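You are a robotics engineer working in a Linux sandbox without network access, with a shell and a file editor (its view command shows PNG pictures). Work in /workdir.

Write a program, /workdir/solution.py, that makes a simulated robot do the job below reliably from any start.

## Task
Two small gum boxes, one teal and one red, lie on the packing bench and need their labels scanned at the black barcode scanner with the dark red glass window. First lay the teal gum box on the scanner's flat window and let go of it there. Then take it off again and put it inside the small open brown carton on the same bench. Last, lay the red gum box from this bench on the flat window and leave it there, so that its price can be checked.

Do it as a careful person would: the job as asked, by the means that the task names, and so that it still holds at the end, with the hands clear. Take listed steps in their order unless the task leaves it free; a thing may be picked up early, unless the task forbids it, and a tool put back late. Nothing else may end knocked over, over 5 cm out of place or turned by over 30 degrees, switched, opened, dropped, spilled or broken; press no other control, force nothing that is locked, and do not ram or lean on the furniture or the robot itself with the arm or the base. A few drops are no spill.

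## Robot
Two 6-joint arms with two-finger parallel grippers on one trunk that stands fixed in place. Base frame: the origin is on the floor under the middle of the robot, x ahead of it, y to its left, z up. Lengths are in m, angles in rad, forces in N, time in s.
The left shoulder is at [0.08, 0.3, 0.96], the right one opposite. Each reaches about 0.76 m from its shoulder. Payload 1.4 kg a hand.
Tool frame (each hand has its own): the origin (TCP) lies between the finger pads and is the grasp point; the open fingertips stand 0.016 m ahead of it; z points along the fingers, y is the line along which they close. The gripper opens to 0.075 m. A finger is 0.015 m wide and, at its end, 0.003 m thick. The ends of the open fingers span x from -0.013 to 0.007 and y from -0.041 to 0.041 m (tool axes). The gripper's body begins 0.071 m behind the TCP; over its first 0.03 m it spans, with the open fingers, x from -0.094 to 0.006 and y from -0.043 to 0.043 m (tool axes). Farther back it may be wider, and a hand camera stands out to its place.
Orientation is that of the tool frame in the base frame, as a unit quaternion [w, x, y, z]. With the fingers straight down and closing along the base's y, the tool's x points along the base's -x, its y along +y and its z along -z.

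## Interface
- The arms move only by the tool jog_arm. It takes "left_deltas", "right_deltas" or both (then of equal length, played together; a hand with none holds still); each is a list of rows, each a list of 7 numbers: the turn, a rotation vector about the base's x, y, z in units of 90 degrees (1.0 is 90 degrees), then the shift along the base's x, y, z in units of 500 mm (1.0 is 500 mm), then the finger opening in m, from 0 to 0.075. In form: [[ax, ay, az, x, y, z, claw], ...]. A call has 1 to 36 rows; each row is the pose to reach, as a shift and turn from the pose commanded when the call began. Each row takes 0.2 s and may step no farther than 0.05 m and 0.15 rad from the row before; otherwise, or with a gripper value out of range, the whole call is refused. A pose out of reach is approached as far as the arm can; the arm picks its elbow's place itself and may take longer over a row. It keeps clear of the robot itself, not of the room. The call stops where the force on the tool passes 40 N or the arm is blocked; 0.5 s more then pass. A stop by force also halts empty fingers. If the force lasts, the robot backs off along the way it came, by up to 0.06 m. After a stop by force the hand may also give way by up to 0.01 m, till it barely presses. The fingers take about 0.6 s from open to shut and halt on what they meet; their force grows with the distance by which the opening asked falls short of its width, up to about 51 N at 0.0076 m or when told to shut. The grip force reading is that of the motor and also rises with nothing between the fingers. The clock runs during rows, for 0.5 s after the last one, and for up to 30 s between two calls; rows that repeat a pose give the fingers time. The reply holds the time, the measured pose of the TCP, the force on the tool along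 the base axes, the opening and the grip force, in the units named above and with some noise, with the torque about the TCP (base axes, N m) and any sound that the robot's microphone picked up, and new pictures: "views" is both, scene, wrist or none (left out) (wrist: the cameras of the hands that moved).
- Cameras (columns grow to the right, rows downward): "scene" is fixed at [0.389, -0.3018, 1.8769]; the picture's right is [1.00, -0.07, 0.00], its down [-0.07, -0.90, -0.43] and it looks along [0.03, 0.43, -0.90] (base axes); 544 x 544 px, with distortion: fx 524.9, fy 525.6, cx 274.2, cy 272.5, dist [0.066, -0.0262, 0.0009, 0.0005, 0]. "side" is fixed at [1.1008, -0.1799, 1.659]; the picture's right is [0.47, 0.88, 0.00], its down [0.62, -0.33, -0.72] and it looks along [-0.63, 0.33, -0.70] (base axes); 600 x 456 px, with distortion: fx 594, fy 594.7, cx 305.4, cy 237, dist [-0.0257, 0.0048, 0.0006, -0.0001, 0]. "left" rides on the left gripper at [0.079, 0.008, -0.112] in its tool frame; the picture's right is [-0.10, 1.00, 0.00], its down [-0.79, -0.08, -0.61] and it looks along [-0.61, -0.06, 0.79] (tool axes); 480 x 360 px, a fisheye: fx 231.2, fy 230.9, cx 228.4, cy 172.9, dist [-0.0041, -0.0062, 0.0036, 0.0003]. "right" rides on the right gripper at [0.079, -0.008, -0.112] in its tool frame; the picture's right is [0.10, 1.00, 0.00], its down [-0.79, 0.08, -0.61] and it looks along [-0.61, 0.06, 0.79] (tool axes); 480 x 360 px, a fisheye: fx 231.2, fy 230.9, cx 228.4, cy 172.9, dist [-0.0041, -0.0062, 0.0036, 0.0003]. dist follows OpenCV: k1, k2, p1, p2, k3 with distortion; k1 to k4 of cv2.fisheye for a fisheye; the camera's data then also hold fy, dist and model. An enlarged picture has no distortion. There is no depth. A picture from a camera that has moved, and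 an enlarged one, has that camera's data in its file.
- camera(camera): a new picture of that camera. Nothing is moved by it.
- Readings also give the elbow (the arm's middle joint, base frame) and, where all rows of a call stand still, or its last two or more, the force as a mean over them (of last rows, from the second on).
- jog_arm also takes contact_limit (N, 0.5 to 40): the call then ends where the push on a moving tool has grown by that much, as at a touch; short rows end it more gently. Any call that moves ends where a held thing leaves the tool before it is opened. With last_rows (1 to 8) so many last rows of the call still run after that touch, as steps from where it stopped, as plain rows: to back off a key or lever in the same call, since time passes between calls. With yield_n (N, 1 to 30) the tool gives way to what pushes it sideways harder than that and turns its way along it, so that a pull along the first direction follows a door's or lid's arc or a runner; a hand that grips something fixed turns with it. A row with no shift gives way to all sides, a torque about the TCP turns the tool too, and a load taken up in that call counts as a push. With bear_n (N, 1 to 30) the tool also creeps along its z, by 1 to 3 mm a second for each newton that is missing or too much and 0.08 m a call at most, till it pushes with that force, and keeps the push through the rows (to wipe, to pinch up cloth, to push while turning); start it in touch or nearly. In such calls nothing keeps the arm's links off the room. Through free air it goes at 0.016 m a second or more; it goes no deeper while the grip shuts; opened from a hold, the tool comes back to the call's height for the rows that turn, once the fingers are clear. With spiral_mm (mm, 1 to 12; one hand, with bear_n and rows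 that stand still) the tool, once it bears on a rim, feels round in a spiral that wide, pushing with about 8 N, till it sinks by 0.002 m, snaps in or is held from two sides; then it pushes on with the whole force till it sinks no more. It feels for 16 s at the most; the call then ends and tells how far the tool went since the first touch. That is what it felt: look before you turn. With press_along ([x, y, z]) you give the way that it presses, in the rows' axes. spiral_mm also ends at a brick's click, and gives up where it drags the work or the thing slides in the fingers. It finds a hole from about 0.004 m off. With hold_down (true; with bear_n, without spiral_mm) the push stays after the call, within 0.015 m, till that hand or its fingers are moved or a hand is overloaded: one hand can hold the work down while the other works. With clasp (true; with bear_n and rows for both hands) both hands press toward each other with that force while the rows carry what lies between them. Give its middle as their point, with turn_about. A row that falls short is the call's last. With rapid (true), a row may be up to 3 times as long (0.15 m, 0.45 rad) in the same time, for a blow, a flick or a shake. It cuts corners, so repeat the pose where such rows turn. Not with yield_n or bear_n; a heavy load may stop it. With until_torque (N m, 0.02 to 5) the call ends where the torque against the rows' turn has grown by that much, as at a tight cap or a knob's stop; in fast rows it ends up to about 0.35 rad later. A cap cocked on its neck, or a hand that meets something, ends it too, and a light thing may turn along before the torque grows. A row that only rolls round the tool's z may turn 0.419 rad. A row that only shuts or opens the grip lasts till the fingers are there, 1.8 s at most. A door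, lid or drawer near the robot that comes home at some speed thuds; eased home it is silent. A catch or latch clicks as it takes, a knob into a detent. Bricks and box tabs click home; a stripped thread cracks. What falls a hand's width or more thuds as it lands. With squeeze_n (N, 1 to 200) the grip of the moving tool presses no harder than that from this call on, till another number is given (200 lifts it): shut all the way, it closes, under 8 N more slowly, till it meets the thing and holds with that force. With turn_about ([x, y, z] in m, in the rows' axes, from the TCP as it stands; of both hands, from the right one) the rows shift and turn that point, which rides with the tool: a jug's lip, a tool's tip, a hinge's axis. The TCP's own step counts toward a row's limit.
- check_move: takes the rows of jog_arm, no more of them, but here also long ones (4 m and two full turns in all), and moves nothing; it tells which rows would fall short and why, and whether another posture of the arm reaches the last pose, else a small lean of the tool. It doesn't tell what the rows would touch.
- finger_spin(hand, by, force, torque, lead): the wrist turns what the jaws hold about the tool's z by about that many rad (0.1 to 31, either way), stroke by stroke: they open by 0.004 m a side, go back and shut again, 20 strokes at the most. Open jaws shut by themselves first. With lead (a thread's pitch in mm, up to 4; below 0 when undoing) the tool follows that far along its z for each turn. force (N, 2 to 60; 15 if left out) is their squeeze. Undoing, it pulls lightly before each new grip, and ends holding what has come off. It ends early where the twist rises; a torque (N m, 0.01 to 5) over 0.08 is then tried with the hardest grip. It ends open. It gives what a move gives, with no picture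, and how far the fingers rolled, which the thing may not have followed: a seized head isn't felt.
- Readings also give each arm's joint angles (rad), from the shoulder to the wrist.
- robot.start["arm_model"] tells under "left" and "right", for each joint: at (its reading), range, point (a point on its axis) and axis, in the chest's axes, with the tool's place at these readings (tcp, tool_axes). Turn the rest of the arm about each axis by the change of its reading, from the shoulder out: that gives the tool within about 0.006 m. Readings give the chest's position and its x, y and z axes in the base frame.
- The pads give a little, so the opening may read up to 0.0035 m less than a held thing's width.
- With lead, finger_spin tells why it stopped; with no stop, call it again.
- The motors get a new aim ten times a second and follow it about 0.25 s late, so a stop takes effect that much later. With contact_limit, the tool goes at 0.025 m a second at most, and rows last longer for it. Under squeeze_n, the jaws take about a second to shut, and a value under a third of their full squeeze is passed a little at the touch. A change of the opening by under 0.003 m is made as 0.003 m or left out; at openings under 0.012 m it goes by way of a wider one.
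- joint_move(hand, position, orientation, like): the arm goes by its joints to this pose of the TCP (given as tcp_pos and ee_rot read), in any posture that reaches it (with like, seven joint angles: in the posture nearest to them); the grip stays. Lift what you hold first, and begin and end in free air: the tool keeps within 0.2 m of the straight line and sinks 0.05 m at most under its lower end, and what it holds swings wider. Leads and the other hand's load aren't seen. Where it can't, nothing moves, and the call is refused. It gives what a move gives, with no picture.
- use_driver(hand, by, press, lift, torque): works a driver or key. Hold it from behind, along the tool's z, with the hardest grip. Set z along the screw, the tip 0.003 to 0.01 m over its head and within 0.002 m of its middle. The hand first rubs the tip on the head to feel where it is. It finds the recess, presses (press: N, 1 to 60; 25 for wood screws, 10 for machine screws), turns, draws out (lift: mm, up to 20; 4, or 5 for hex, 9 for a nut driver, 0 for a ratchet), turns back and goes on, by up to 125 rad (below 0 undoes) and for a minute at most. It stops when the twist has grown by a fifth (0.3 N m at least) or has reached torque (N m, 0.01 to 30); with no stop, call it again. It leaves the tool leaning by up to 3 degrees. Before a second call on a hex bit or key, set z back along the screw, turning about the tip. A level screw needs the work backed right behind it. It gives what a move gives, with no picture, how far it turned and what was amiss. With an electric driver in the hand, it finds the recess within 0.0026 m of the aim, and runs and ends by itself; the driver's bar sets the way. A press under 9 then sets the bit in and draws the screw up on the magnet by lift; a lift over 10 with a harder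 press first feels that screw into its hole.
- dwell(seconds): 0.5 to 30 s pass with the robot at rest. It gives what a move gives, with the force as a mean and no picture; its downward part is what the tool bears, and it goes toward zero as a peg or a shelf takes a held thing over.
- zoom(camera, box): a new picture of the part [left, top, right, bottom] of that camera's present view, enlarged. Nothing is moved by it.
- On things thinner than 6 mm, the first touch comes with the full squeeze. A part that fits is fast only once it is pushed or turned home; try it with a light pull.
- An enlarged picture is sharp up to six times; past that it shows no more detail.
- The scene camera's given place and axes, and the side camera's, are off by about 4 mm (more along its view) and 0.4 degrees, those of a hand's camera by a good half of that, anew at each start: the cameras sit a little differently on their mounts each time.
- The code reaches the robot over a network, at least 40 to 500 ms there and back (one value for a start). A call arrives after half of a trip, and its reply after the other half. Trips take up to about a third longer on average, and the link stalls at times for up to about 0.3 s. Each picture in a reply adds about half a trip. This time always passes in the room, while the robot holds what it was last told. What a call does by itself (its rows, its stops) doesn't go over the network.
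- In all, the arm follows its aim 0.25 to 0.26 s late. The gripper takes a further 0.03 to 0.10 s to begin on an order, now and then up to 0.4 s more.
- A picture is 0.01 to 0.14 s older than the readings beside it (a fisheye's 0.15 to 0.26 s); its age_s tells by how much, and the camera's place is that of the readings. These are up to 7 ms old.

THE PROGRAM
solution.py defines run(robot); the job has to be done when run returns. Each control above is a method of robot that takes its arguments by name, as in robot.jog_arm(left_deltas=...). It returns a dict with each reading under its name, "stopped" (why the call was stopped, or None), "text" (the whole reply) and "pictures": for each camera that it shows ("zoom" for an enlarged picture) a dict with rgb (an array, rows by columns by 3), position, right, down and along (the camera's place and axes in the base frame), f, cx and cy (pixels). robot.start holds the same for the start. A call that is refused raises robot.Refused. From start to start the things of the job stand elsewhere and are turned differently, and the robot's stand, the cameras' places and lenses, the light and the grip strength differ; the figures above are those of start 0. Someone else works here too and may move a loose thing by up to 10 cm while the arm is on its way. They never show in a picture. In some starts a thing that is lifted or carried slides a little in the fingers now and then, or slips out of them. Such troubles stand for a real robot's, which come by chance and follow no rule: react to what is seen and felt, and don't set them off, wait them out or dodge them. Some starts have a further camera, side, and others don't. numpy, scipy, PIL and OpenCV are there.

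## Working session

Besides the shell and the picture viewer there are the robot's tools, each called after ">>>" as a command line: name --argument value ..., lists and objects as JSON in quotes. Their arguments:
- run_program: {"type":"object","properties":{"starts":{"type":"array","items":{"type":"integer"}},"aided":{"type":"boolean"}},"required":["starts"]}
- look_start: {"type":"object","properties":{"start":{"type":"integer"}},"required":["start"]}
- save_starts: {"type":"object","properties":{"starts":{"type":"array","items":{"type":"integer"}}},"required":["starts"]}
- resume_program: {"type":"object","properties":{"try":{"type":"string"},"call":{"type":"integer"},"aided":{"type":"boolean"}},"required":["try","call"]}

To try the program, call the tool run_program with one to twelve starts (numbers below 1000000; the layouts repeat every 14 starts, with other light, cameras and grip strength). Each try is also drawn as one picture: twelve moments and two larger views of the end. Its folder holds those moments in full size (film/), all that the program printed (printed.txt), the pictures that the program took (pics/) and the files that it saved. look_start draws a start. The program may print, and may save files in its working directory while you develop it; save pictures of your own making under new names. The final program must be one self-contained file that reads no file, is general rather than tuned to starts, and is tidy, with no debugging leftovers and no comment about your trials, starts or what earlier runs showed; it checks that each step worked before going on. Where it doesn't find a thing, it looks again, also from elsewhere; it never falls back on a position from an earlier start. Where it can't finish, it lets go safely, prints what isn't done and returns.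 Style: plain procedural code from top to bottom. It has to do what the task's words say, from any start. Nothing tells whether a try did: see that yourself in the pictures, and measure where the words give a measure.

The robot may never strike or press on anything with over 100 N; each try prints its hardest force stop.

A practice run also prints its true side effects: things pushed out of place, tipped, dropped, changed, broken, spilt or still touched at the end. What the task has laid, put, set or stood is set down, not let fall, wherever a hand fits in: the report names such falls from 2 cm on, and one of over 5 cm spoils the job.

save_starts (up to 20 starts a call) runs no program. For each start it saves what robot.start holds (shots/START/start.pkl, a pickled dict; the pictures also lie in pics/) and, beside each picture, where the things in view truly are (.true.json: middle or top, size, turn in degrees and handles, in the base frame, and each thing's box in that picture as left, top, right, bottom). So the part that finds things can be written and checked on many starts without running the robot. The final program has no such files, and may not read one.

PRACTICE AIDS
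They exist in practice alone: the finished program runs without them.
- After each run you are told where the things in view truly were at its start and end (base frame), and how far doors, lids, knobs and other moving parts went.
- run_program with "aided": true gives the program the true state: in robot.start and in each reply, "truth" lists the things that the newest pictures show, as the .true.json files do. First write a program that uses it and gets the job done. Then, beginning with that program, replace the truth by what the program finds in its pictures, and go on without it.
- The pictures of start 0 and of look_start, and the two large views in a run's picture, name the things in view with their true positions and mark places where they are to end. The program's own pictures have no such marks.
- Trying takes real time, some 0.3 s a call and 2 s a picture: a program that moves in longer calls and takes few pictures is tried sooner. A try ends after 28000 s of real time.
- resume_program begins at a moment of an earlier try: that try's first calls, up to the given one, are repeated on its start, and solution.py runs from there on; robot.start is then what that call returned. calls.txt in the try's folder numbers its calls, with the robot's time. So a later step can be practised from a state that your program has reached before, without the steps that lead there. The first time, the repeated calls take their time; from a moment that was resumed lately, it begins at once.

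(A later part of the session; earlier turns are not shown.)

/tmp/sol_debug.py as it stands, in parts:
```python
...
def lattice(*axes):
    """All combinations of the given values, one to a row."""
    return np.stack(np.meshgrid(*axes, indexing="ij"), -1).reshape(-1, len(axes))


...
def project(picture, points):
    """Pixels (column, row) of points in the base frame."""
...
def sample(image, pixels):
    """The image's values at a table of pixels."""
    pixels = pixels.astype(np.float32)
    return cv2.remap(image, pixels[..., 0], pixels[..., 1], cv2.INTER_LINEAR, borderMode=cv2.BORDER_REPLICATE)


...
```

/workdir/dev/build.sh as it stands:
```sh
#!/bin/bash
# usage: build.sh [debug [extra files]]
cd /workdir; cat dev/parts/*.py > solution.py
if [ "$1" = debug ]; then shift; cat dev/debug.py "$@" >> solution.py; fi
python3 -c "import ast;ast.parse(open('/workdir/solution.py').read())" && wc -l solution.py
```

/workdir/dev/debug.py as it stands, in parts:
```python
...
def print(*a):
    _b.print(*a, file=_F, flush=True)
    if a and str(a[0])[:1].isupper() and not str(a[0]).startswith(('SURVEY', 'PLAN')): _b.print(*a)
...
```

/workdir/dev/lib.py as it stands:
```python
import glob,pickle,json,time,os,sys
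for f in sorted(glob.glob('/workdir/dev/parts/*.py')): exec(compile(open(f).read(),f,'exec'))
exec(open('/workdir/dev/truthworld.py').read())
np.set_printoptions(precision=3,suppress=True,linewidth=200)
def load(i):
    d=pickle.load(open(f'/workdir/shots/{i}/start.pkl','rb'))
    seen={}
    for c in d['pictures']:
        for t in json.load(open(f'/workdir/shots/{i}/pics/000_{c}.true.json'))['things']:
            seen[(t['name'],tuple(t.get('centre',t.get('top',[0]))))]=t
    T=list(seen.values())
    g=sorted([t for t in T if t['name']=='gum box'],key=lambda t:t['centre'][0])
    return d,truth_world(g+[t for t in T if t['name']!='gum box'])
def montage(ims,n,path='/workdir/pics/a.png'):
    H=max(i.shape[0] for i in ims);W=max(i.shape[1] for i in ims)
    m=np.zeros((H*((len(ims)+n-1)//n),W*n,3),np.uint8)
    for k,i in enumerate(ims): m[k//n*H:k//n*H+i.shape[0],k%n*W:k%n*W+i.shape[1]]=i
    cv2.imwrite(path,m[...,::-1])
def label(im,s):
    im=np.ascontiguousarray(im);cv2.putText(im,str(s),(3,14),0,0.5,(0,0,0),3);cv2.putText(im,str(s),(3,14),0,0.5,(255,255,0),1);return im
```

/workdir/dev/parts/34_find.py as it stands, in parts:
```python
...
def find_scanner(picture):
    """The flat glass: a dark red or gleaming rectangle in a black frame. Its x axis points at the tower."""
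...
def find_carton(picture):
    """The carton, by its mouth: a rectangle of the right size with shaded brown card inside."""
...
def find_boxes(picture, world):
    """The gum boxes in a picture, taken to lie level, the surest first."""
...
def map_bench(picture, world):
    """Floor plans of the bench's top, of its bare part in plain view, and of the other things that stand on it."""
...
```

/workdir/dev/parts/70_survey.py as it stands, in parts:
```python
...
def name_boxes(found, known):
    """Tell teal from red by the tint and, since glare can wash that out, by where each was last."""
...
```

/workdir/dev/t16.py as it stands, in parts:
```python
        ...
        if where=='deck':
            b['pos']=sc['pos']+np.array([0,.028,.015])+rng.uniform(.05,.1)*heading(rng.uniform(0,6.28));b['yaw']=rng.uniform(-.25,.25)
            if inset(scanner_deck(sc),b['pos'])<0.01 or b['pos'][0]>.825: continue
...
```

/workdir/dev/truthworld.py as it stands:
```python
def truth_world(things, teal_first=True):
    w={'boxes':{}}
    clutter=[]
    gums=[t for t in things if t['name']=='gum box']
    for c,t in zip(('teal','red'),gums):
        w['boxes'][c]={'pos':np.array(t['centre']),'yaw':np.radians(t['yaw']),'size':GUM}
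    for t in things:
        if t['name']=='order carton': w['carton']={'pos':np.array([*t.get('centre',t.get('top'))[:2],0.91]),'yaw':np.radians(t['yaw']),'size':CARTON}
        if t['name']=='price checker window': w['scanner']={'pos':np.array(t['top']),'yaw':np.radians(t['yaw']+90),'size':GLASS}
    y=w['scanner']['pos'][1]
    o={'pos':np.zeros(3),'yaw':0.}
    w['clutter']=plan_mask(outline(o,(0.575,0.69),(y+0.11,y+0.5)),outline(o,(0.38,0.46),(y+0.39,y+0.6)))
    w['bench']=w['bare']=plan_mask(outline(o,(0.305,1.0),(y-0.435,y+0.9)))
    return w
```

>>> run_program --starts '[100,101,102,103,104,105,106,107,108,109,110,111]'

```text
start 100: the program ran to its end; ended at 227 s after 114 calls; force stops 0; side effects: none; picture: runs/023_start100/film.png
truly, at the start (base frame, m): gum box middle [0.384, 0.138, 0.875], turned -124.0 degrees; price checker window top [0.772, 0.185, 0.9], turned -86.0 degrees; order carton top [0.566, -0.133, 0.863], turned -167.0 degrees; gum box middle [0.525, 0.196, 0.875], turned 100.0 degrees; order carton middle [0.566, -0.133, 0.91], turned -167.0 degrees; turkish delight box middle [0.63, 0.38, 0.88], turned -90.0 degrees; biscuit pack middle [0.42, 0.65, 0.891], turned -90.0 degrees; turkish delight box middle [0.63, 0.58, 0.88], turned -90.0 degrees; date coder power switch middle [0.803, 0.41, 0.886], turned to 0.0 degrees (shut 0.0, open 90.0)
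truly, at the end (base frame, m): gum box middle [0.561, -0.136, 0.879], turned -169.0 degrees; price checker window top [0.772, 0.185, 0.9], turned -86.0 degrees; order carton top [0.566, -0.133, 0.863], turned -167.0 degrees; gum box middle [0.772, 0.194, 0.915], turned 176.0 degrees; biscuit pack middle [0.42, 0.65, 0.891], turned -90.0 degrees; turkish delight box middle [0.63, 0.38, 0.88], turned -90.0 degrees; turkish delight box middle [0.63, 0.58, 0.88], turned -90.0 degrees; hazelnut spread tub middle [0.42, 0.85, 0.88], turned -90.0 degrees
truly, parts that move: date coder power switch turns from 0 (shut) to 90 (open) degrees: 0 at the start, 0 to 0 on the way, 0 at the end; tape feeder tape roll turns from 0 (shut) to 360 (open) degrees: 0 at the start, 0 to 0 on the way, 0 at the end; date coder lever turns from 42 (shut) to -3 (open) degrees: 42 at the start, 42 to 42 on the way, 42 at the end; tape feeder lever turns from 0 (shut) to 70 (open) degrees: -0 at the start, -0 to -0 on the way, -0 at the end
The teal box lies on the scanner.
The teal box lies in the carton.
The red box lies on the scanner.

start 101: the program ran to its end; ended at 255 s after 133 calls; force stops 0; side effects: none; picture: runs/023_start101/film.png
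truly, at the start (base frame, m): gum box middle [0.338, 0.059, 0.875], turned 65.0 degrees; price checker window top [0.772, 0.285, 0.9], turned -86.0 degrees; order carton top [0.55, -0.067, 0.863], turned -157.0 degrees; gum box middle [0.487, 0.186, 0.875], turned -62.0 degrees; order carton middle [0.55, -0.067, 0.91], turned -157.0 degrees; turkish delight box middle [0.63, 0.48, 0.88], turned -90.0 degrees; turkish delight box middle [0.63, 0.68, 0.88], turned -90.0 degrees
truly, at the end (base frame, m): gum box middle [0.545, -0.07, 0.879], turned -160.0 degrees; price checker window top [0.772, 0.285, 0.9], turned -86.0 degrees; order carton top [0.552, -0.066, 0.863], turned -157.0 degrees; gum box middle [0.768, 0.291, 0.915], turned 1.0 degrees; biscuit pack middle [0.42, 0.75, 0.891], turned -90.0 degrees; turkish delight box middle [0.63, 0.48, 0.88], turned -90.0 degrees
truly, parts that move: date coder power switch turns from 0 (shut) to 90 (open) degrees: 0 at the start, 0 to 0 on the way, 0 at the end; tape feeder tape roll turns from 0 (shut) to 360 (open) degrees: 0 at the start, 0 to 0 on the way, 0 at the end; tape feeder lever turns from 0 (shut) to 70 (open) degrees: -0 at the start, -0 to -0 on the way, -0 at the end; date coder lever turns from 42 (shut) to -3 (open) degrees: 42 at the start, 42 to 42 on the way, 42 at the end
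The teal box lies on the scanner.
The teal box is not where it was seen.
The teal box lies in the carton.
The red box lies on the scanner.

start 102: the program ran to its end; ended at 399 s after 187 calls; force stops 0; side effects: none; picture: runs/023_start102/film.png
truly, at the start (base frame, m): gum box middle [0.402, -0.066, 0.875], turned 46.0 degrees; price checker window top [0.772, 0.085, 0.9], turned -86.0 degrees; order carton top [0.444, -0.267, 0.863], turned -84.0 degrees; gum box middle [0.532, -0.068, 0.875], turned 77.0 degrees; biscuit pack middle [0.42, 0.55, 0.891], turned -90.0 degrees; order carton middle [0.444, -0.267, 0.91], turned -84.0 degrees; turkish delight box middle [0.63, 0.28, 0.88], turned -90.0 degrees; turkish delight box middle [0.63, 0.48, 0.88], turned -90.0 degrees
truly, at the end (base frame, m): gum box middle [0.451, -0.261, 0.879], turned 4.0 degrees; price checker window top [0.772, 0.085, 0.9], turned -86.0 degrees; order carton top [0.447, -0.265, 0.863], turned -84.0 degrees; gum box middle [0.764, 0.102, 0.915], turned 170.0 degrees; biscuit pack middle [0.42, 0.55, 0.891], turned -90.0 degrees; order carton middle [0.447, -0.265, 0.91], turned -84.0 degrees; hazelnut spread tub middle [0.42, 0.75, 0.88], turned -90.0 degrees; turkish delight box middle [0.63, 0.48, 0.88], turned -90.0 degrees; turkish delight box middle [0.63, 0.28, 0.88], turned -90.0 degrees; open coffee pouch middle [0.65, 0.67, 0.875], turned -90.0 degrees
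truly, parts that move: date coder power switch turns from 0 (shut) to 90 (open) degrees: 0 at the start, 0 to 0 on the way, 0 at the end; tape feeder tape roll turns from 0 (shut) to 360 (open) degrees: 0 at the start, 0 to 0 on the way, 0 at the end; date coder lever turns from 42 (shut) to -3 (open) degrees: 42 at the start, 42 to 42 on the way, 42 at the end; tape feeder lever turns from 0 (shut) to 70 (open) degrees: -0 at the start, -0 to -0 on the way, -0 at the end
The teal box is not where it was seen.
The teal box lies on the scanner.
The left hand stopped: stopped in row 7 (left hand): the held thing left the tool; the commanded pose is now the measured one
The right hand stopped: stopped in row 8 (right hand): the held thing left the tool; the commanded pose is now the measured one
The teal box lies in the carton.
The red box lies on the scanner.

start 103: the program ran to its end; ended at 251 s after 124 calls; force stops 0; side effects: none; picture: runs/023_start103/film.png
truly, at the start (base frame, m): gum box middle [0.351, 0.134, 0.875], turned 72.0 degrees; price checker window top [0.772, 0.185, 0.9], turned -86.0 degrees; order carton top [0.42, -0.169, 0.863], turned -72.0 degrees; gum box middle [0.537, 0.053, 0.875], turned -37.0 degrees; order carton middle [0.42, -0.169, 0.91], turned -72.0 degrees; turkish delight box middle [0.63, 0.38, 0.88], turned -90.0 degrees; biscuit pack middle [0.42, 0.65, 0.891], turned -90.0 degrees; turkish delight box middle [0.63, 0.58, 0.88], turned -90.0 degrees; date coder power switch middle [0.803, 0.41, 0.886], turned to 0.0 degrees (shut 0.0, open 90.0)
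truly, at the end (base frame, m): gum box middle [0.415, -0.171, 0.879], turned -162.0 degrees; price checker window top [0.772, 0.185, 0.9], turned -86.0 degrees; order carton top [0.42, -0.169, 0.863], turned -72.0 degrees; gum box middle [0.764, 0.191, 0.915], turned -4.0 degrees; biscuit pack middle [0.42, 0.65, 0.891], turned -90.0 degrees; order carton middle [0.42, -0.169, 0.91], turned -72.0 degrees; turkish delight box middle [0.63, 0.38, 0.88], turned -90.0 degrees; turkish delight box middle [0.63, 0.58, 0.88], turned -90.0 degrees
truly, parts that move: date coder power switch turns from 0 (shut) to 90 (open) degrees: 0 at the start, 0 to 0 on the way, 0 at the end; tape feeder tape roll turns from 0 (shut) to 360 (open) degrees: 0 at the start, 0 to 0 on the way, 0 at the end; date coder lever turns from 42 (shut) to -3 (open) degrees: 42 at the start, 42 to 42 on the way, 42 at the end; tape feeder lever turns from 0 (shut) to 70 (open) degrees: -0 at the start, -0 to -0 on the way, -0 at the end
The teal box lies on the scanner.
The teal box lies in the carton.
The red box lies on the scanner.

start 104: the program ran to its end; ended at 233 s after 122 calls; force stops 0; side effects: none; picture: runs/023_start104/film.png
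truly, at the start (base frame, m): gum box middle [0.35, 0.166, 0.875], turned -74.0 degrees; price checker window top [0.772, 0.285, 0.9], turned -86.0 degrees; order carton top [0.519, -0.037, 0.863], turned -129.0 degrees; gum box middle [0.486, 0.288, 0.875], turned 70.0 degrees; order carton middle [0.519, -0.037, 0.91], turned -129.0 degrees; turkish delight box middle [0.63, 0.48, 0.88], turned -90.0 degrees; turkish delight box middle [0.63, 0.68, 0.88], turned -90.0 degrees; biscuit pack middle [0.42, 0.75, 0.891], turned -90.0 degrees
truly, at the end (base frame, m): gum box middle [0.512, -0.034, 0.879], turned -38.0 degrees; price checker window top [0.772, 0.285, 0.9], turned -86.0 degrees; order carton top [0.519, -0.038, 0.863], turned -128.0 degrees; gum box middle [0.765, 0.288, 0.915], turned 0.0 degrees; biscuit pack middle [0.42, 0.75, 0.891], turned -90.0 degrees; turkish delight box middle [0.63, 0.48, 0.88], turned -90.0 degrees
truly, parts that move: date coder power switch turns from 0 (shut) to 90 (open) degrees: 0 at the start, 0 to 0 on the way, 0 at the end; tape feeder tape roll turns from 0 (shut) to 360 (open) degrees: 0 at the start, 0 to 0 on the way, 0 at the end; tape feeder lever turns from 0 (shut) to 70 (open) degrees: -0 at the start, -0 to -0 on the way, -0 at the end; date coder lever turns from 42 (shut) to -3 (open) degrees: 42 at the start, 42 to 42 on the way, 42 at the end
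The teal box lies on the scanner.
The teal box lies in the carton.
The red box lies on the scanner.

start 105: the program ran to its end; ended at 226 s after 125 calls; force stops 0; side effects: none; picture: runs/023_start105/film.png
truly, at the start (base frame, m): gum box middle [0.432, 0.138, 0.875], turned -3.0 degrees; price checker window top [0.772, 0.185, 0.9], turned -86.0 degrees; order carton top [0.551, -0.139, 0.863], turned -102.0 degrees; gum box middle [0.586, 0.141, 0.875], turned -35.0 degrees; order carton middle [0.551, -0.139, 0.91], turned -102.0 degrees; turkish delight box middle [0.63, 0.38, 0.88], turned -90.0 degrees; biscuit pack middle [0.42, 0.65, 0.891], turned -90.0 degrees; turkish delight box middle [0.63, 0.58, 0.88], turned -90.0 degrees; date coder power switch middle [0.803, 0.41, 0.886], turned to 0.0 degrees (shut 0.0, open 90.0)
truly, at the end (base frame, m): gum box middle [0.553, -0.14, 0.879], turned -9.0 degrees; price checker window top [0.772, 0.185, 0.9], turned -86.0 degrees; order carton top [0.551, -0.139, 0.863], turned -102.0 degrees; gum box middle [0.769, 0.181, 0.915], turned -9.0 degrees; biscuit pack middle [0.42, 0.65, 0.891], turned -90.0 degrees; turkish delight box middle [0.63, 0.38, 0.88], turned -90.0 degrees; turkish delight box middle [0.63, 0.58, 0.88], turned -90.0 degrees; hazelnut spread tub middle [0.42, 0.85, 0.88], turned -90.0 degrees
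truly, parts that move: date coder power switch turns from 0 (shut) to 90 (open) degrees: 0 at the start, 0 to 0 on the way, 0 at the end; tape feeder tape roll turns from 0 (shut) to 360 (open) degrees: 0 at the start, 0 to 0 on the way, 0 at the end; date coder lever turns from 42 (shut) to -3 (open) degrees: 42 at the start, 42 to 42 on the way, 42 at the end; tape feeder lever turns from 0 (shut) to 70 (open) degrees: -0 at the start, -0 to -0 on the way, -0 at the end
The teal box lies on the scanner.
The teal box lies in the carton.
The red box lies on the scanner.

start 106: the program ran to its end; ended at 316 s after 144 calls; force stops 0; side effects: none; picture: runs/023_start106/film.png
truly, at the start (base frame, m): gum box middle [0.382, 0.116, 0.875], turned -18.0 degrees; price checker window top [0.772, 0.285, 0.9], turned -86.0 degrees; order carton top [0.481, -0.055, 0.863], turned -111.0 degrees; gum box middle [0.435, 0.264, 0.875], turned 105.0 degrees; order carton middle [0.481, -0.055, 0.91], turned -111.0 degrees; turkish delight box middle [0.63, 0.48, 0.88], turned -90.0 degrees
truly, at the end (base frame, m): gum box middle [0.479, -0.061, 0.879], turned -22.0 degrees; price checker window top [0.772, 0.285, 0.9], turned -86.0 degrees; order carton top [0.483, -0.056, 0.863], turned -111.0 degrees; gum box middle [0.764, 0.291, 0.915], turned 179.0 degrees; biscuit pack middle [0.42, 0.75, 0.891], turned -90.0 degrees; turkish delight box middle [0.63, 0.48, 0.88], turned -90.0 degrees
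truly, parts that move: date coder power switch turns from 0 (shut) to 90 (open) degrees: 0 at the start, 0 to 0 on the way, 0 at the end; tape feeder tape roll turns from 0 (shut) to 360 (open) degrees: 0 at the start, 0 to 0 on the way, 0 at the end; tape feeder lever turns from 0 (shut) to 70 (open) degrees: -0 at the start, -0 to -0 on the way, -0 at the end; date coder lever turns from 42 (shut) to -3 (open) degrees: 42 at the start, 42 to 42 on the way, 42 at the end
The teal box lies on the scanner.
The teal box is not where it was seen.
The left hand stopped: stopped in row 7 (left hand): the held thing left the tool; the commanded pose is now the measured one
The teal box lies in the carton.
The red box lies on the scanner.

start 107: the program ran to its end; ended at 256 s after 133 calls; force stops 0; side effects: none; picture: runs/023_start107/film.png
truly, at the start (base frame, m): gum box middle [0.359, 0.058, 0.875], turned -23.0 degrees; price checker window top [0.772, 0.185, 0.9], turned -86.0 degrees; order carton top [0.388, -0.157, 0.863], turned -2.0 degrees; gum box middle [0.516, 0.032, 0.875], turned 169.0 degrees; order carton middle [0.388, -0.157, 0.91], turned -2.0 degrees; turkish delight box middle [0.63, 0.38, 0.88], turned -90.0 degrees; biscuit pack middle [0.42, 0.65, 0.891], turned -90.0 degrees; turkish delight box middle [0.63, 0.58, 0.88], turned -90.0 degrees; date coder power switch middle [0.803, 0.41, 0.886], turned to 0.0 degrees (shut 0.0, open 90.0)
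truly, at the end (base frame, m): gum box middle [0.382, -0.156, 0.879], turned 178.0 degrees; price checker window top [0.772, 0.185, 0.9], turned -86.0 degrees; order carton top [0.388, -0.157, 0.863], turned -2.0 degrees; gum box middle [0.767, 0.186, 0.915], turned 175.0 degrees; biscuit pack middle [0.42, 0.65, 0.891], turned -90.0 degrees; order carton middle [0.388, -0.157, 0.91], turned -2.0 degrees; turkish delight box middle [0.63, 0.38, 0.88], turned -90.0 degrees; turkish delight box middle [0.63, 0.58, 0.88], turned -90.0 degrees; hazelnut spread tub middle [0.42, 0.85, 0.88], turned -90.0 degrees
truly, parts that move: date coder power switch turns from 0 (shut) to 90 (open) degrees: 0 at the start, 0 to 0 on the way, 0 at the end; tape feeder tape roll turns from 0 (shut) to 360 (open) degrees: 0 at the start, 0 to 0 on the way, 0 at the end; date coder lever turns from 42 (shut) to -3 (open) degrees: 42 at the start, 42 to 42 on the way, 42 at the end; tape feeder lever turns from 0 (shut) to 70 (open) degrees: -0 at the start, -0 to -0 on the way, -0 at the end
The teal box lies on the scanner.
The right hand stopped: stopped in row 6 (right hand): the held thing left the tool; the commanded pose is now the measured one
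The teal box lies in the carton.
The red box lies on the scanner.

start 108: the program ran to its end; ended at 397 s after 183 calls; force stops 0; side effects: none; picture: runs/023_start108/film.png
truly, at the start (base frame, m): gum box middle [0.365, 0.102, 0.875], turned 112.0 degrees; price checker window top [0.772, 0.185, 0.9], turned -86.0 degrees; order carton top [0.514, -0.131, 0.863], turned -16.0 degrees; gum box middle [0.548, 0.124, 0.875], turned 6.0 degrees; order carton middle [0.514, -0.131, 0.91], turned -16.0 degrees; turkish delight box middle [0.63, 0.38, 0.88], turned -90.0 degrees; biscuit pack middle [0.42, 0.65, 0.891], turned -90.0 degrees; turkish delight box middle [0.63, 0.58, 0.88], turned -90.0 degrees; date coder power switch middle [0.803, 0.41, 0.886], turned to 0.0 degrees (shut 0.0, open 90.0)
truly, at the end (base frame, m): gum box middle [0.495, -0.124, 0.879], turned -13.0 degrees; price checker window top [0.772, 0.185, 0.9], turned -86.0 degrees; order carton top [0.515, -0.125, 0.863], turned -16.0 degrees; gum box middle [0.771, 0.186, 0.915], turned -7.0 degrees; biscuit pack middle [0.42, 0.65, 0.891], turned -90.0 degrees; turkish delight box middle [0.63, 0.38, 0.88], turned -90.0 degrees; turkish delight box middle [0.63, 0.58, 0.88], turned -90.0 degrees; order carton middle [0.515, -0.125, 0.91], turned -16.0 degrees; hazelnut spread tub middle [0.42, 0.85, 0.88], turned -90.0 degrees
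truly, parts that move: date coder power switch turns from 0 (shut) to 90 (open) degrees: 0 at the start, 0 to 0 on the way, 0 at the end; tape feeder tape roll turns from 0 (shut) to 360 (open) degrees: 0 at the start, 0 to 0 on the way, 0 at the end; tape feeder lever turns from 0 (shut) to 70 (open) degrees: -0 at the start, -0 to -0 on the way, -0 at the end; date coder lever turns from 42 (shut) to -3 (open) degrees: 42 at the start, 42 to 42 on the way, 42 at the end
The teal box lies on the scanner.
The left hand stopped: stopped in row 7 (left hand): the held thing left the tool; the commanded pose is now the measured one
The teal box is not where it was seen.
The left hand stopped: stopped in row 7 (left hand): the held thing left the tool; the commanded pose is now the measured one
The teal box lies in the carton.
The red box lies on the scanner.

start 109: the program ran to its end; ended at 291 s after 140 calls; force stops 0; side effects: none; picture: runs/023_start109/film.png
truly, at the start (base frame, m): gum box middle [0.378, 0.067, 0.875], turned 123.0 degrees; price checker window top [0.772, 0.185, 0.9], turned -86.0 degrees; order carton top [0.454, -0.165, 0.863], turned 160.0 degrees; gum box middle [0.534, 0.073, 0.875], turned -114.0 degrees; turkish delight box middle [0.63, 0.38, 0.88], turned -90.0 degrees; order carton middle [0.454, -0.165, 0.91], turned 160.0 degrees; biscuit pack middle [0.42, 0.65, 0.891], turned -90.0 degrees; turkish delight box middle [0.63, 0.58, 0.88], turned -90.0 degrees; date coder power switch middle [0.803, 0.41, 0.886], turned to 0.0 degrees (shut 0.0, open 90.0)
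truly, at the end (base frame, m): gum box middle [0.45, -0.173, 0.879], turned -111.0 degrees; price checker window top [0.772, 0.185, 0.9], turned -86.0 degrees; order carton top [0.454, -0.165, 0.863], turned 160.0 degrees; gum box middle [0.772, 0.189, 0.915], turned -6.0 degrees; biscuit pack middle [0.42, 0.65, 0.891], turned -90.0 degrees; order carton middle [0.454, -0.165, 0.91], turned 160.0 degrees; turkish delight box middle [0.63, 0.38, 0.88], turned -90.0 degrees; turkish delight box middle [0.63, 0.58, 0.88], turned -90.0 degrees
truly, parts that move: date coder power switch turns from 0 (shut) to 90 (open) degrees: 0 at the start, 0 to 0 on the way, 0 at the end; tape feeder tape roll turns from 0 (shut) to 360 (open) degrees: 0 at the start, 0 to 0 on the way, 0 at the end; date coder lever turns from 42 (shut) to -3 (open) degrees: 42 at the start, 42 to 42 on the way, 42 at the end; tape feeder lever turns from 0 (shut) to 70 (open) degrees: -0 at the start, -0 to -0 on the way, -0 at the end
The teal box is not where it was seen.
The teal box lies on the scanner.
The right hand stopped: stopped in row 7 (right hand): the held thing left the tool; the commanded pose is now the measured one
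The teal box lies in the carton.
The red box lies on the scanner.

start 110: the program ran to its end; ended at 235 s after 131 calls; force stops 0; side effects: none; picture: runs/023_start110/film.png
truly, at the start (base frame, m): gum box middle [0.34, 0.111, 0.875], turned 153.0 degrees; price checker window top [0.772, 0.235, 0.9], turned -86.0 degrees; order carton top [0.52, -0.093, 0.863], turned -90.0 degrees; gum box middle [0.473, 0.183, 0.875], turned -165.0 degrees; order carton middle [0.52, -0.093, 0.91], turned -90.0 degrees; turkish delight box middle [0.63, 0.43, 0.88], turned -90.0 degrees; biscuit pack middle [0.42, 0.7, 0.891], turned -90.0 degrees; turkish delight box middle [0.63, 0.63, 0.88], turned -90.0 degrees; date coder power switch middle [0.803, 0.46, 0.886], turned to 0.0 degrees (shut 0.0, open 90.0)
truly, at the end (base frame, m): gum box middle [0.515, -0.096, 0.879], turned 0.0 degrees; price checker window top [0.772, 0.235, 0.9], turned -86.0 degrees; order carton top [0.52, -0.096, 0.863], turned -90.0 degrees; gum box middle [0.768, 0.237, 0.915], turned -180.0 degrees; biscuit pack middle [0.42, 0.7, 0.891], turned -90.0 degrees; turkish delight box middle [0.63, 0.43, 0.88], turned -90.0 degrees; turkish delight box middle [0.63, 0.63, 0.88], turned -90.0 degrees
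truly, parts that move: date coder power switch turns from 0 (shut) to 90 (open) degrees: 0 at the start, 0 to 0 on the way, 0 at the end; tape feeder tape roll turns from 0 (shut) to 360 (open) degrees: 0 at the start, 0 to 0 on the way, 0 at the end; date coder lever turns from 42 (shut) to -3 (open) degrees: 42 at the start, 42 to 42 on the way, 42 at the end; tape feeder lever turns from 0 (shut) to 70 (open) degrees: -0 at the start, -0 to -0 on the way, -0 at the end
The teal box is not where it was seen.
The teal box lies on the scanner.
The teal box lies in the carton.
The red box lies on the scanner.

start 111: the program ran to its end; ended at 274 s after 154 calls; force stops 0; side effects: none; picture: runs/023_start111/film.png
truly, at the start (base frame, m): gum box middle [0.352, 0.071, 0.875], turned 173.0 degrees; price checker window top [0.772, 0.185, 0.9], turned -86.0 degrees; order carton top [0.449, -0.143, 0.863], turned -162.0 degrees; gum box middle [0.45, 0.157, 0.875], turned -136.0 degrees; order carton middle [0.449, -0.143, 0.91], turned -162.0 degrees; turkish delight box middle [0.63, 0.38, 0.88], turned -90.0 degrees; biscuit pack middle [0.42, 0.65, 0.891], turned -90.0 degrees; turkish delight box middle [0.63, 0.58, 0.88], turned -90.0 degrees; date coder power switch middle [0.803, 0.41, 0.886], turned to 0.0 degrees (shut 0.0, open 90.0)
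truly, at the end (base frame, m): gum box middle [0.442, -0.141, 0.879], turned -160.0 degrees; price checker window top [0.772, 0.185, 0.9], turned -86.0 degrees; order carton top [0.449, -0.143, 0.863], turned -162.0 degrees; gum box middle [0.771, 0.19, 0.915], turned 174.0 degrees; biscuit pack middle [0.42, 0.65, 0.891], turned -90.0 degrees; order carton middle [0.449, -0.143, 0.91], turned -162.0 degrees; turkish delight box middle [0.63, 0.38, 0.88], turned -90.0 degrees; turkish delight box middle [0.63, 0.58, 0.88], turned -90.0 degrees
truly, parts that move: date coder power switch turns from 0 (shut) to 90 (open) degrees: 0 at the start, 0 to 0 on the way, 0 at the end; tape feeder tape roll turns from 0 (shut) to 360 (open) degrees: 0 at the start, 0 to 0 on the way, 0 at the end; date coder lever turns from 42 (shut) to -3 (open) degrees: 42 at the start, 42 to 42 on the way, 42 at the end; tape feeder lever turns from 0 (shut) to 70 (open) degrees: -0 at the start, -0 to -0 on the way, -0 at the end
The teal box lies on the scanner.
The teal box lies in the carton.
The red box lies on the scanner.
```

```bash
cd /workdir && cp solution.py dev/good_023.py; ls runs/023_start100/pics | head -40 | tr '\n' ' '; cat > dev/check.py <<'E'
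# for each try: the scene pictures with teal on the glass, and the last one
exec(open('/workdir/dev/lib.py').read())
ims=[]
for d in sorted(glob.glob(f'/workdir/runs/{sys.argv[1]}*'),key=lambda d:int(d.split('start')[-1])):
    fs=sorted(glob.glob(d+'/pics/*_scene.png'));P=[cv2.imread(f)[...,::-1] for f in fs]
    def teal_on_glass(im):
        c=im[90:270,380:500].astype(int);return ((c[...,1]>c[...,0]+45)&(c[...,2]>c[...,0]+35)).sum()
    base=teal_on_glass(P[1]);k=int(np.argmax([teal_on_glass(p) for p in P[1:]]))+1
    for j in (k,len(P)-1): ims.append(label(P[j][70:420,215:530].copy(),f"{d.split('start')[-1]} {os.path.basename(fs[j])[:3]}"))
montage(ims,6)
E
python3 dev/check.py 023
```

```text
000_left.json 000_left.png 000_right.json 000_right.png 000_scene.json 000_scene.png 000_side.json 000_side.png 007_scene.json 007_scene.png 010_left.json 010_left.png 012_left.json 012_left.png 038_left.json 038_left.png 043_scene.json 043_scene.png 046_left.json 046_left.png 048_left.json 048_left.png 070_left.json 070_left.png 075_scene.json 075_scene.png 078_right.json 078_right.png 080_right.json 080_right.png 091_right.json 091_right.png 108_right.json 108_right.png 110_scene.json 110_scene.png 113_left.json 113_left.png 115_left.json 115_left.png 
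```

View /workdir/pics/a.png

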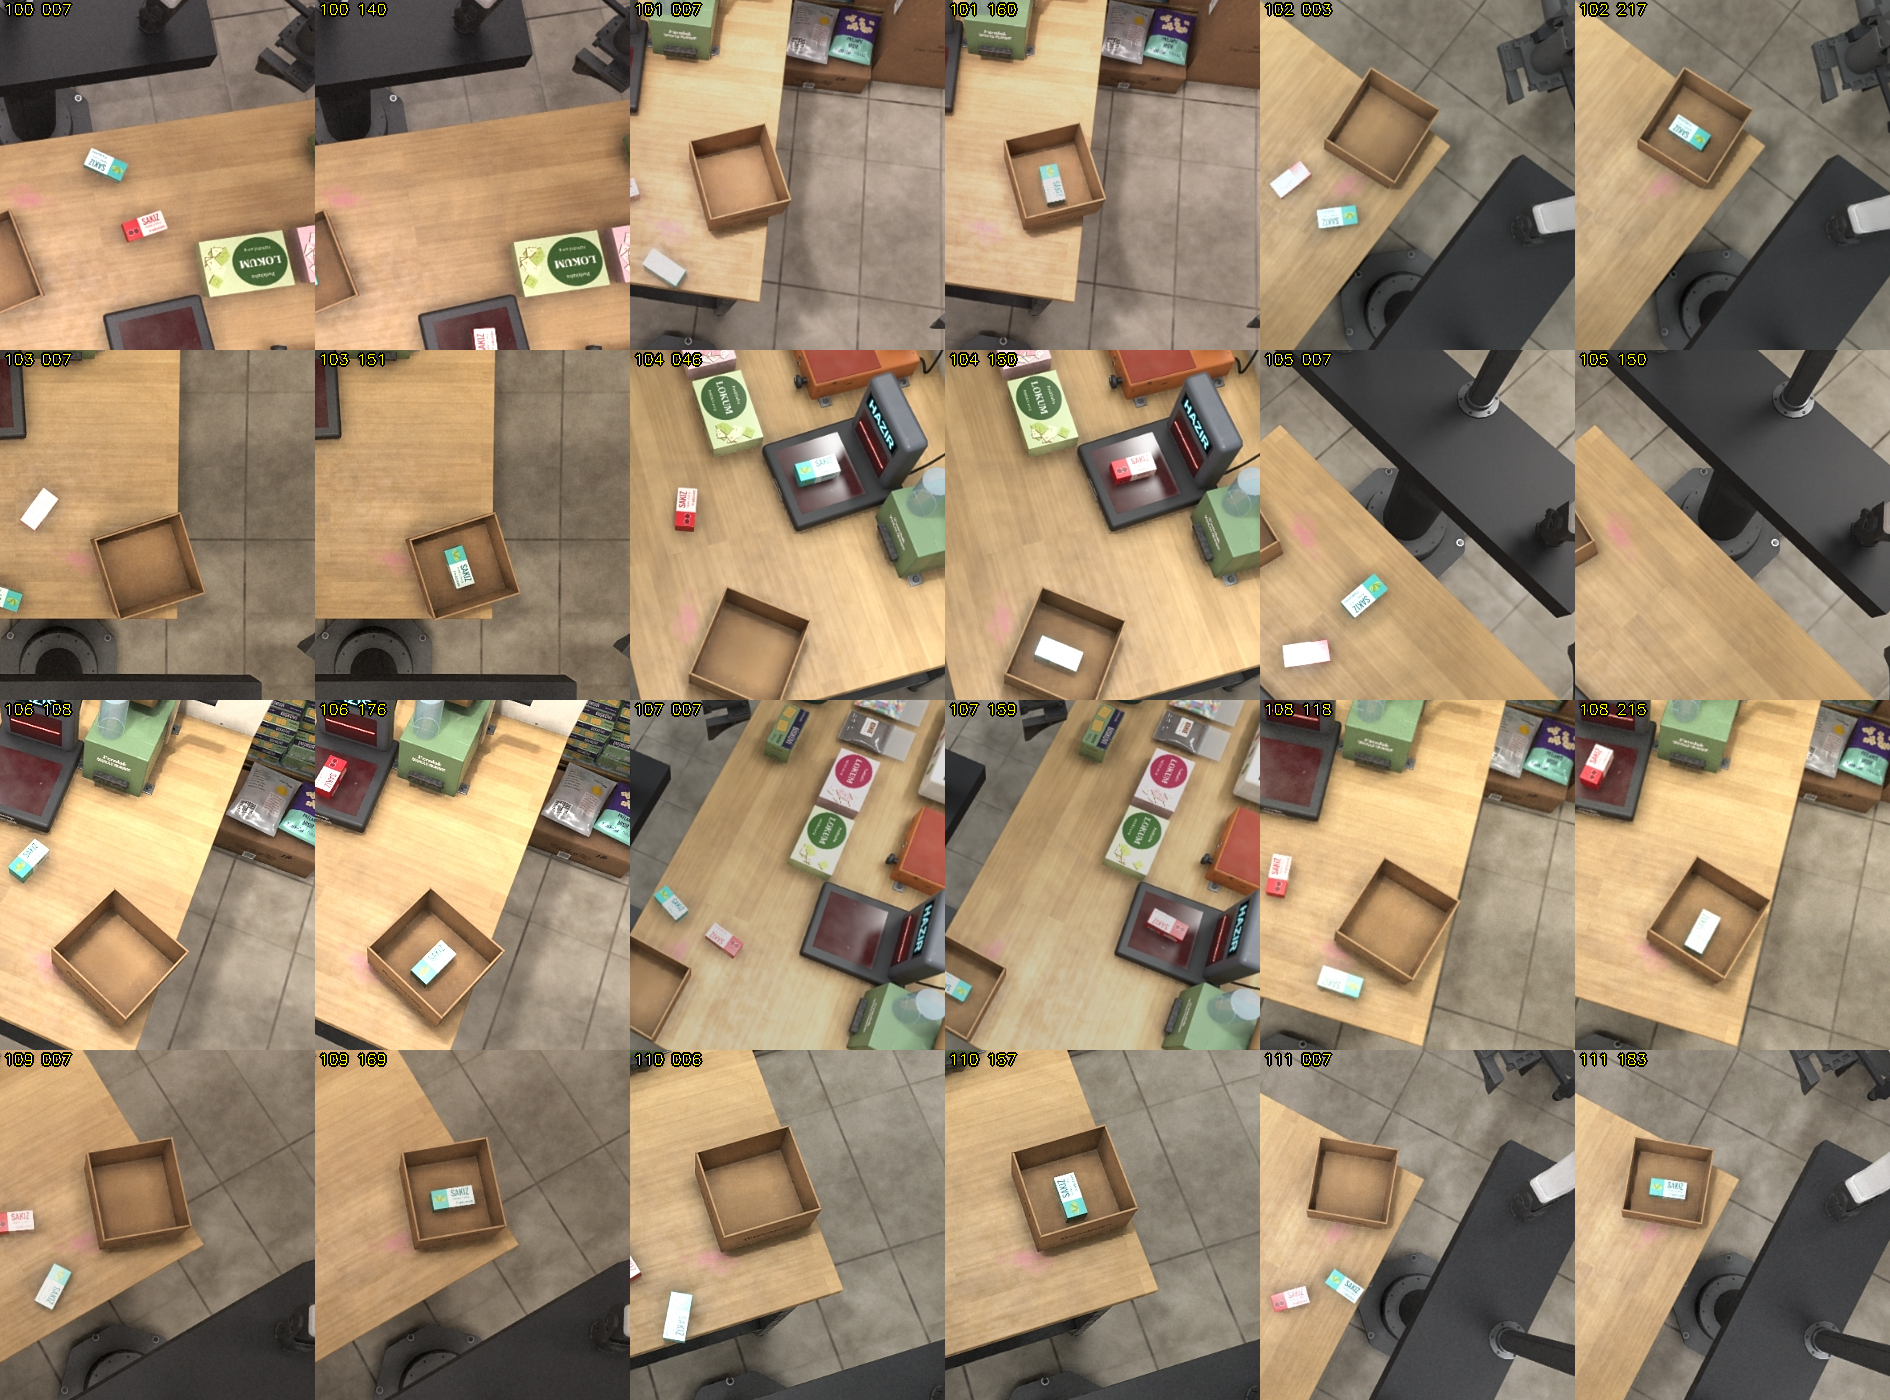

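```bash
cd /workdir && cat runs/023_start100/pics/007_scene.json | head -c 600; echo; cat > dev/check.py <<'E'
# for each try, plan views: the first survey with a box on the glass, and the last survey
exec(open('/workdir/dev/lib.py').read())
ims=[]
def pic(f):
    j=json.load(open(f[:-3]+'json'));p={k:(np.array(v) if isinstance(v,list) else v) for k,v in j.items()}
    p['rgb']=cv2.imread(f)[...,::-1].copy();return p
for d in sorted(glob.glob(f'/workdir/runs/{sys.argv[1]}*'),key=lambda d:int(d.split('start')[-1])):
    fs=sorted(glob.glob(d+'/pics/*_scene.png'))[1:];P=[pic(f) for f in fs];w={'boxes':{},'scanner':find_scanner(P[0]),'carton':find_carton(P[0])}
    sy=w['scanner']['pos'][1]
    pts=lattice(np.linspace(.88,.28,300),np.linspace(sy+.14,sy-.49,315),(0.9,)).reshape(300,315,3)
    V=[sample(p['rgb'],project(p,pts)) for p in P]
    ch=[np.abs(v[25:85,40:100].astype(int)-V[0][25:85,40:100]).mean() for v in V]
    k=next((i for i,c in enumerate(ch) if c>8),0)
    for j in (k,len(P)-1): ims.append(label(V[j].copy(),f"{d.split('start')[-1]} {os.path.basename(fs[j])[:3]}"))
montage(ims,6)
E
python3 dev/check.py 023
```

```text
{"position": [0.6309, -0.0012, 1.9064], "right": [0.1449, 0.9895, 0.0], "down": [0.9735, -0.1425, -0.1787], "along": [-0.1768, 0.0259, -0.9839], "f": 494.2, "cx": 274.2, "cy": 272.5, "fy": 494.9, "dist": [0.066, -0.0262, 0.0009, 0.0005, 0], "model": "radial", "age_s": 0.049}
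```

View /workdir/pics/a.png

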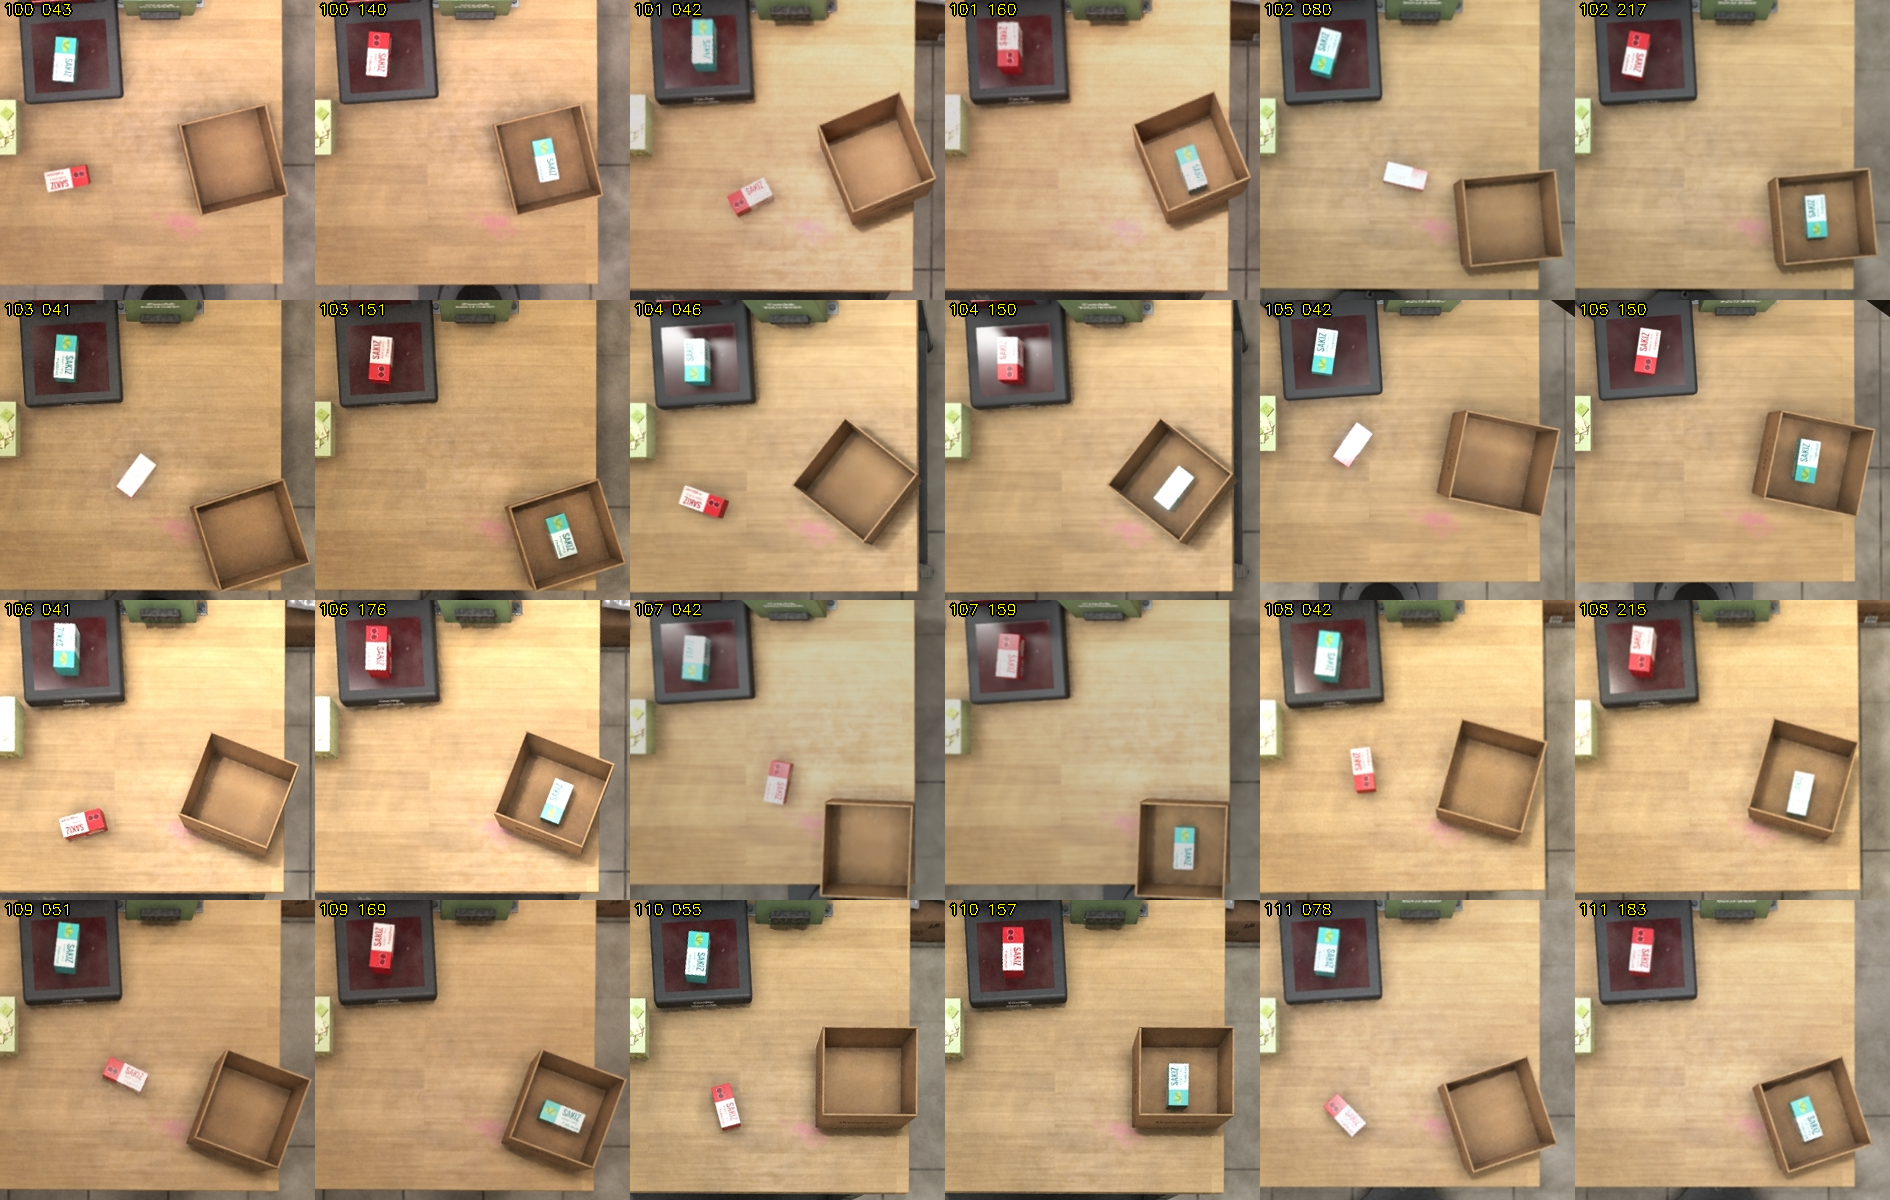

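```bash
cd /workdir && cat > dev/moves.py <<'E'
# true moves of a box between a survey and the next look (aided logs)
import glob,re,sys,numpy as np
for f in sorted(glob.glob('/workdir/runs/0*/dbg.txt')):
    if int(f.split('/')[-2][:3])<int(sys.argv[1]): continue
    last=None;plan=None;n=0
    for l in open(f):
        g=[(np.array(a.split(),float),float(b)) for a,b in re.findall(r'gum \[([^\]]*)\] (-?\d+)/',l)]
        if l.startswith('PLAN'): plan=l[5:35];n+=1
        elif l.startswith('   truth'): last=g;plan=None
        elif 'LOOK' in l and plan and last and len(last)==2:
            for p,y in g:
                d=[np.linalg.norm(p-q) for q,_ in last]
                if min(d)>10:
                    other=[q for q,_ in g if q is not p]
                    k=int(np.argmin(d)) if not other else int(np.argmax([np.linalg.norm(other[0]-q) for q,_ in last]))
                    print(f.split('/')[-2],n,plan,last[k][0],'->',p,round(np.linalg.norm(p-last[k][0])),'dyaw',y-last[k][1],'other',round(np.linalg.norm(p-last[1-k][0])))
            plan=None
E
python3 dev/moves.py 0; cat > /tmp/t.py <<'E'
exec(open('/workdir/dev/lib.py').read())
for s in (101,102,106,108,109,110):
    out=[]
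    w=None
    for f in sorted(glob.glob(f'/workdir/runs/023_start{s}/pics/*_scene.png'))[1:-1]:
        p={k:(np.array(v) if isinstance(v,list) else v) for k,v in json.load(open(f[:-3]+'json')).items()};p['rgb']=cv2.imread(f)[...,::-1].copy()
        if not w: w={'boxes':{},'scanner':find_scanner(p),'carton':find_carton(p)};w.update(map_bench(p,w))
        b=name_boxes(find_boxes(p,w),{}).get('teal');out.append(str(np.rint(b['pos'][:2]*1000).astype(int)) if b else '-')
    print(s,*out)
E
python3 /tmp/t.py
```

```text
009_start1 1 teal left bench->scanner cost  [380. 135. 875.] -> [367. 195. 875.] 61 dyaw 1.0 other 219
009_start5 1 teal left bench->scanner cost  [351. 134. 875.] -> [397.  65. 875.] 83 dyaw -1.0 other 141
011_start10 3 teal right bench->carton cost  [379.  46. 875.] -> [350. -19. 875.] 71 dyaw -1.0 other 244
011_start14 3 teal right bench->carton cost  [376. 106. 875.] -> [431. 165. 875.] 81 dyaw -1.0 other 89
011_start16 3 teal right bench->carton cost  [444.  37. 875.] -> [379.  21. 875.] 67 dyaw 0.0 other 228
011_start17 2 teal left scanner->bench cost  [770. 313. 915.] -> [780. 231. 915.] 83 dyaw 6.0 other 299
011_start19 2 teal left scanner->bench cost  [773. 212. 915.] -> [758. 121. 915.] 92 dyaw 1.0 other 235
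101 [342  54] [780 263] - [457  99] [548 -78]
102 [400 -58] [ 422 -106] [401 -38] [768  97] [752 101] [408 -62] [412 -87] [ 447 -254]
106 [383 117] [772 285] [570 138] [618 186] [613 190] [480 -60]
108 [363 104] [759 189] [759 191] [370  18] [365 -62] [370 -59] [365  13] [ 495 -120]
109 [377  62] [443   1] [776 182] [405  38] [402  41] [ 449 -180]
110 [339 106] [357  28] [757 231] [374  58] [ 514 -101]
```

```bash
cd /workdir && sed -i "s/np.array(\[0,.028,.015\])/np.array([-.005,.005,.015])/; s/b\['yaw'\]=rng.uniform(-.25,.25)/b['yaw']=rng.uniform(-.17,.05)/" dev/t16.py && export OMP_NUM_THREADS=1 OPENBLAS_NUM_THREADS=1 && (timeout 560 python3 dev/t16.py 1 deck 3 > /tmp/a.txt & timeout 560 python3 dev/t16.py 2 deck 3 > /tmp/b.txt; wait); cat /tmp/a.txt /tmp/b.txt | sed 's/np.float64//' | cut -c1-150
```

```text
1 [0.815 0.344 0.915] 0.059203208236904614 -5 carton  tight-carry 0.004 ('left', 'bench', (21.2)) 10.3s
2 [0.824 0.24  0.915] 0.05541733197208093 -2 carton  tight-carry 0.000 ('left', 'bench', (24.2)) 9.0s
4 [0.791 0.038 0.915] -0.047054026166683374 -1 carton  ('left', 'bench', (33.0)) 13.5s
4 [0.799 0.173 0.915] 0.08839021361342932 0 carton NOPLAN None 13.0s
5 [0.819 0.219 0.915] 0.034190587168505315 1 carton  tight-carry 0.000 ('left', 'bench', (19.9)) 10.5s
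5 [0.811 0.116 0.915] -0.0689798313867547 -6 carton  ('left', 'bench', (29.9)) 11.3s
6 [0.824 0.37  0.915] 0.08459447690224492 -4 carton NOPLAN None 6.1s
7 [0.804 0.266 0.915] 0.08117132140288857 -5 carton NOPLAN None 10.6s
10 [0.809 0.123 0.915] -0.06217427740391805 -1 carton  ('left', 'bench', (26.1)) 9.4s
11 [0.784 0.262 0.915] 0.0773904455290021 -8 carton  tight-carry 0.009 ('left', 'bench', (19.9)) 10.8s
42 7
0 [0.823 0.31  0.915] 0.02516101976667673 -6 carton  tight-carry 0.000 ('left', 'bench', (21.2)) 7.3s
1 [0.794 0.354 0.915] 0.06922725752550246 -5 carton  tight-in 0.009 ('left', 'bench', (20.0)) 9.6s
2 [0.812 0.15  0.915] -0.035023866317689695 -1 carton  tight-carry 0.008 ('left', 'bench', (21.8)) 9.4s
3 [0.823 0.245 0.915] -0.04021145364385556 -2 carton  tight-carry 0.000 ('left', 'carton', (20.4)) 7.3s
3 [0.82  0.303 0.915] 0.018212080740572734 -1 carton  tight-carry 0.000 ('left', 'bench', (17.7)) 7.2s
4 [0.822 0.097 0.915] 0.011938040676552505 1 carton NOPLAN None 12.7s
7 [0.819 0.182 0.915] -0.002861134780557467 -2 carton  tight-carry 0.004 ('left', 'bench', (21.7)) 10.3s
11 [0.823 0.27  0.915] 0.08516751182039545 -3 carton NOPLAN None 10.6s
11 [0.822 0.214 0.915] 0.028975843716445238 1 carton  tight-carry 0.000 ('left', 'bench', (21.1)) 10.4s
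42 9
```

```bash
cd /workdir && dev/build.sh debug
```

```text
1200 solution.py
```

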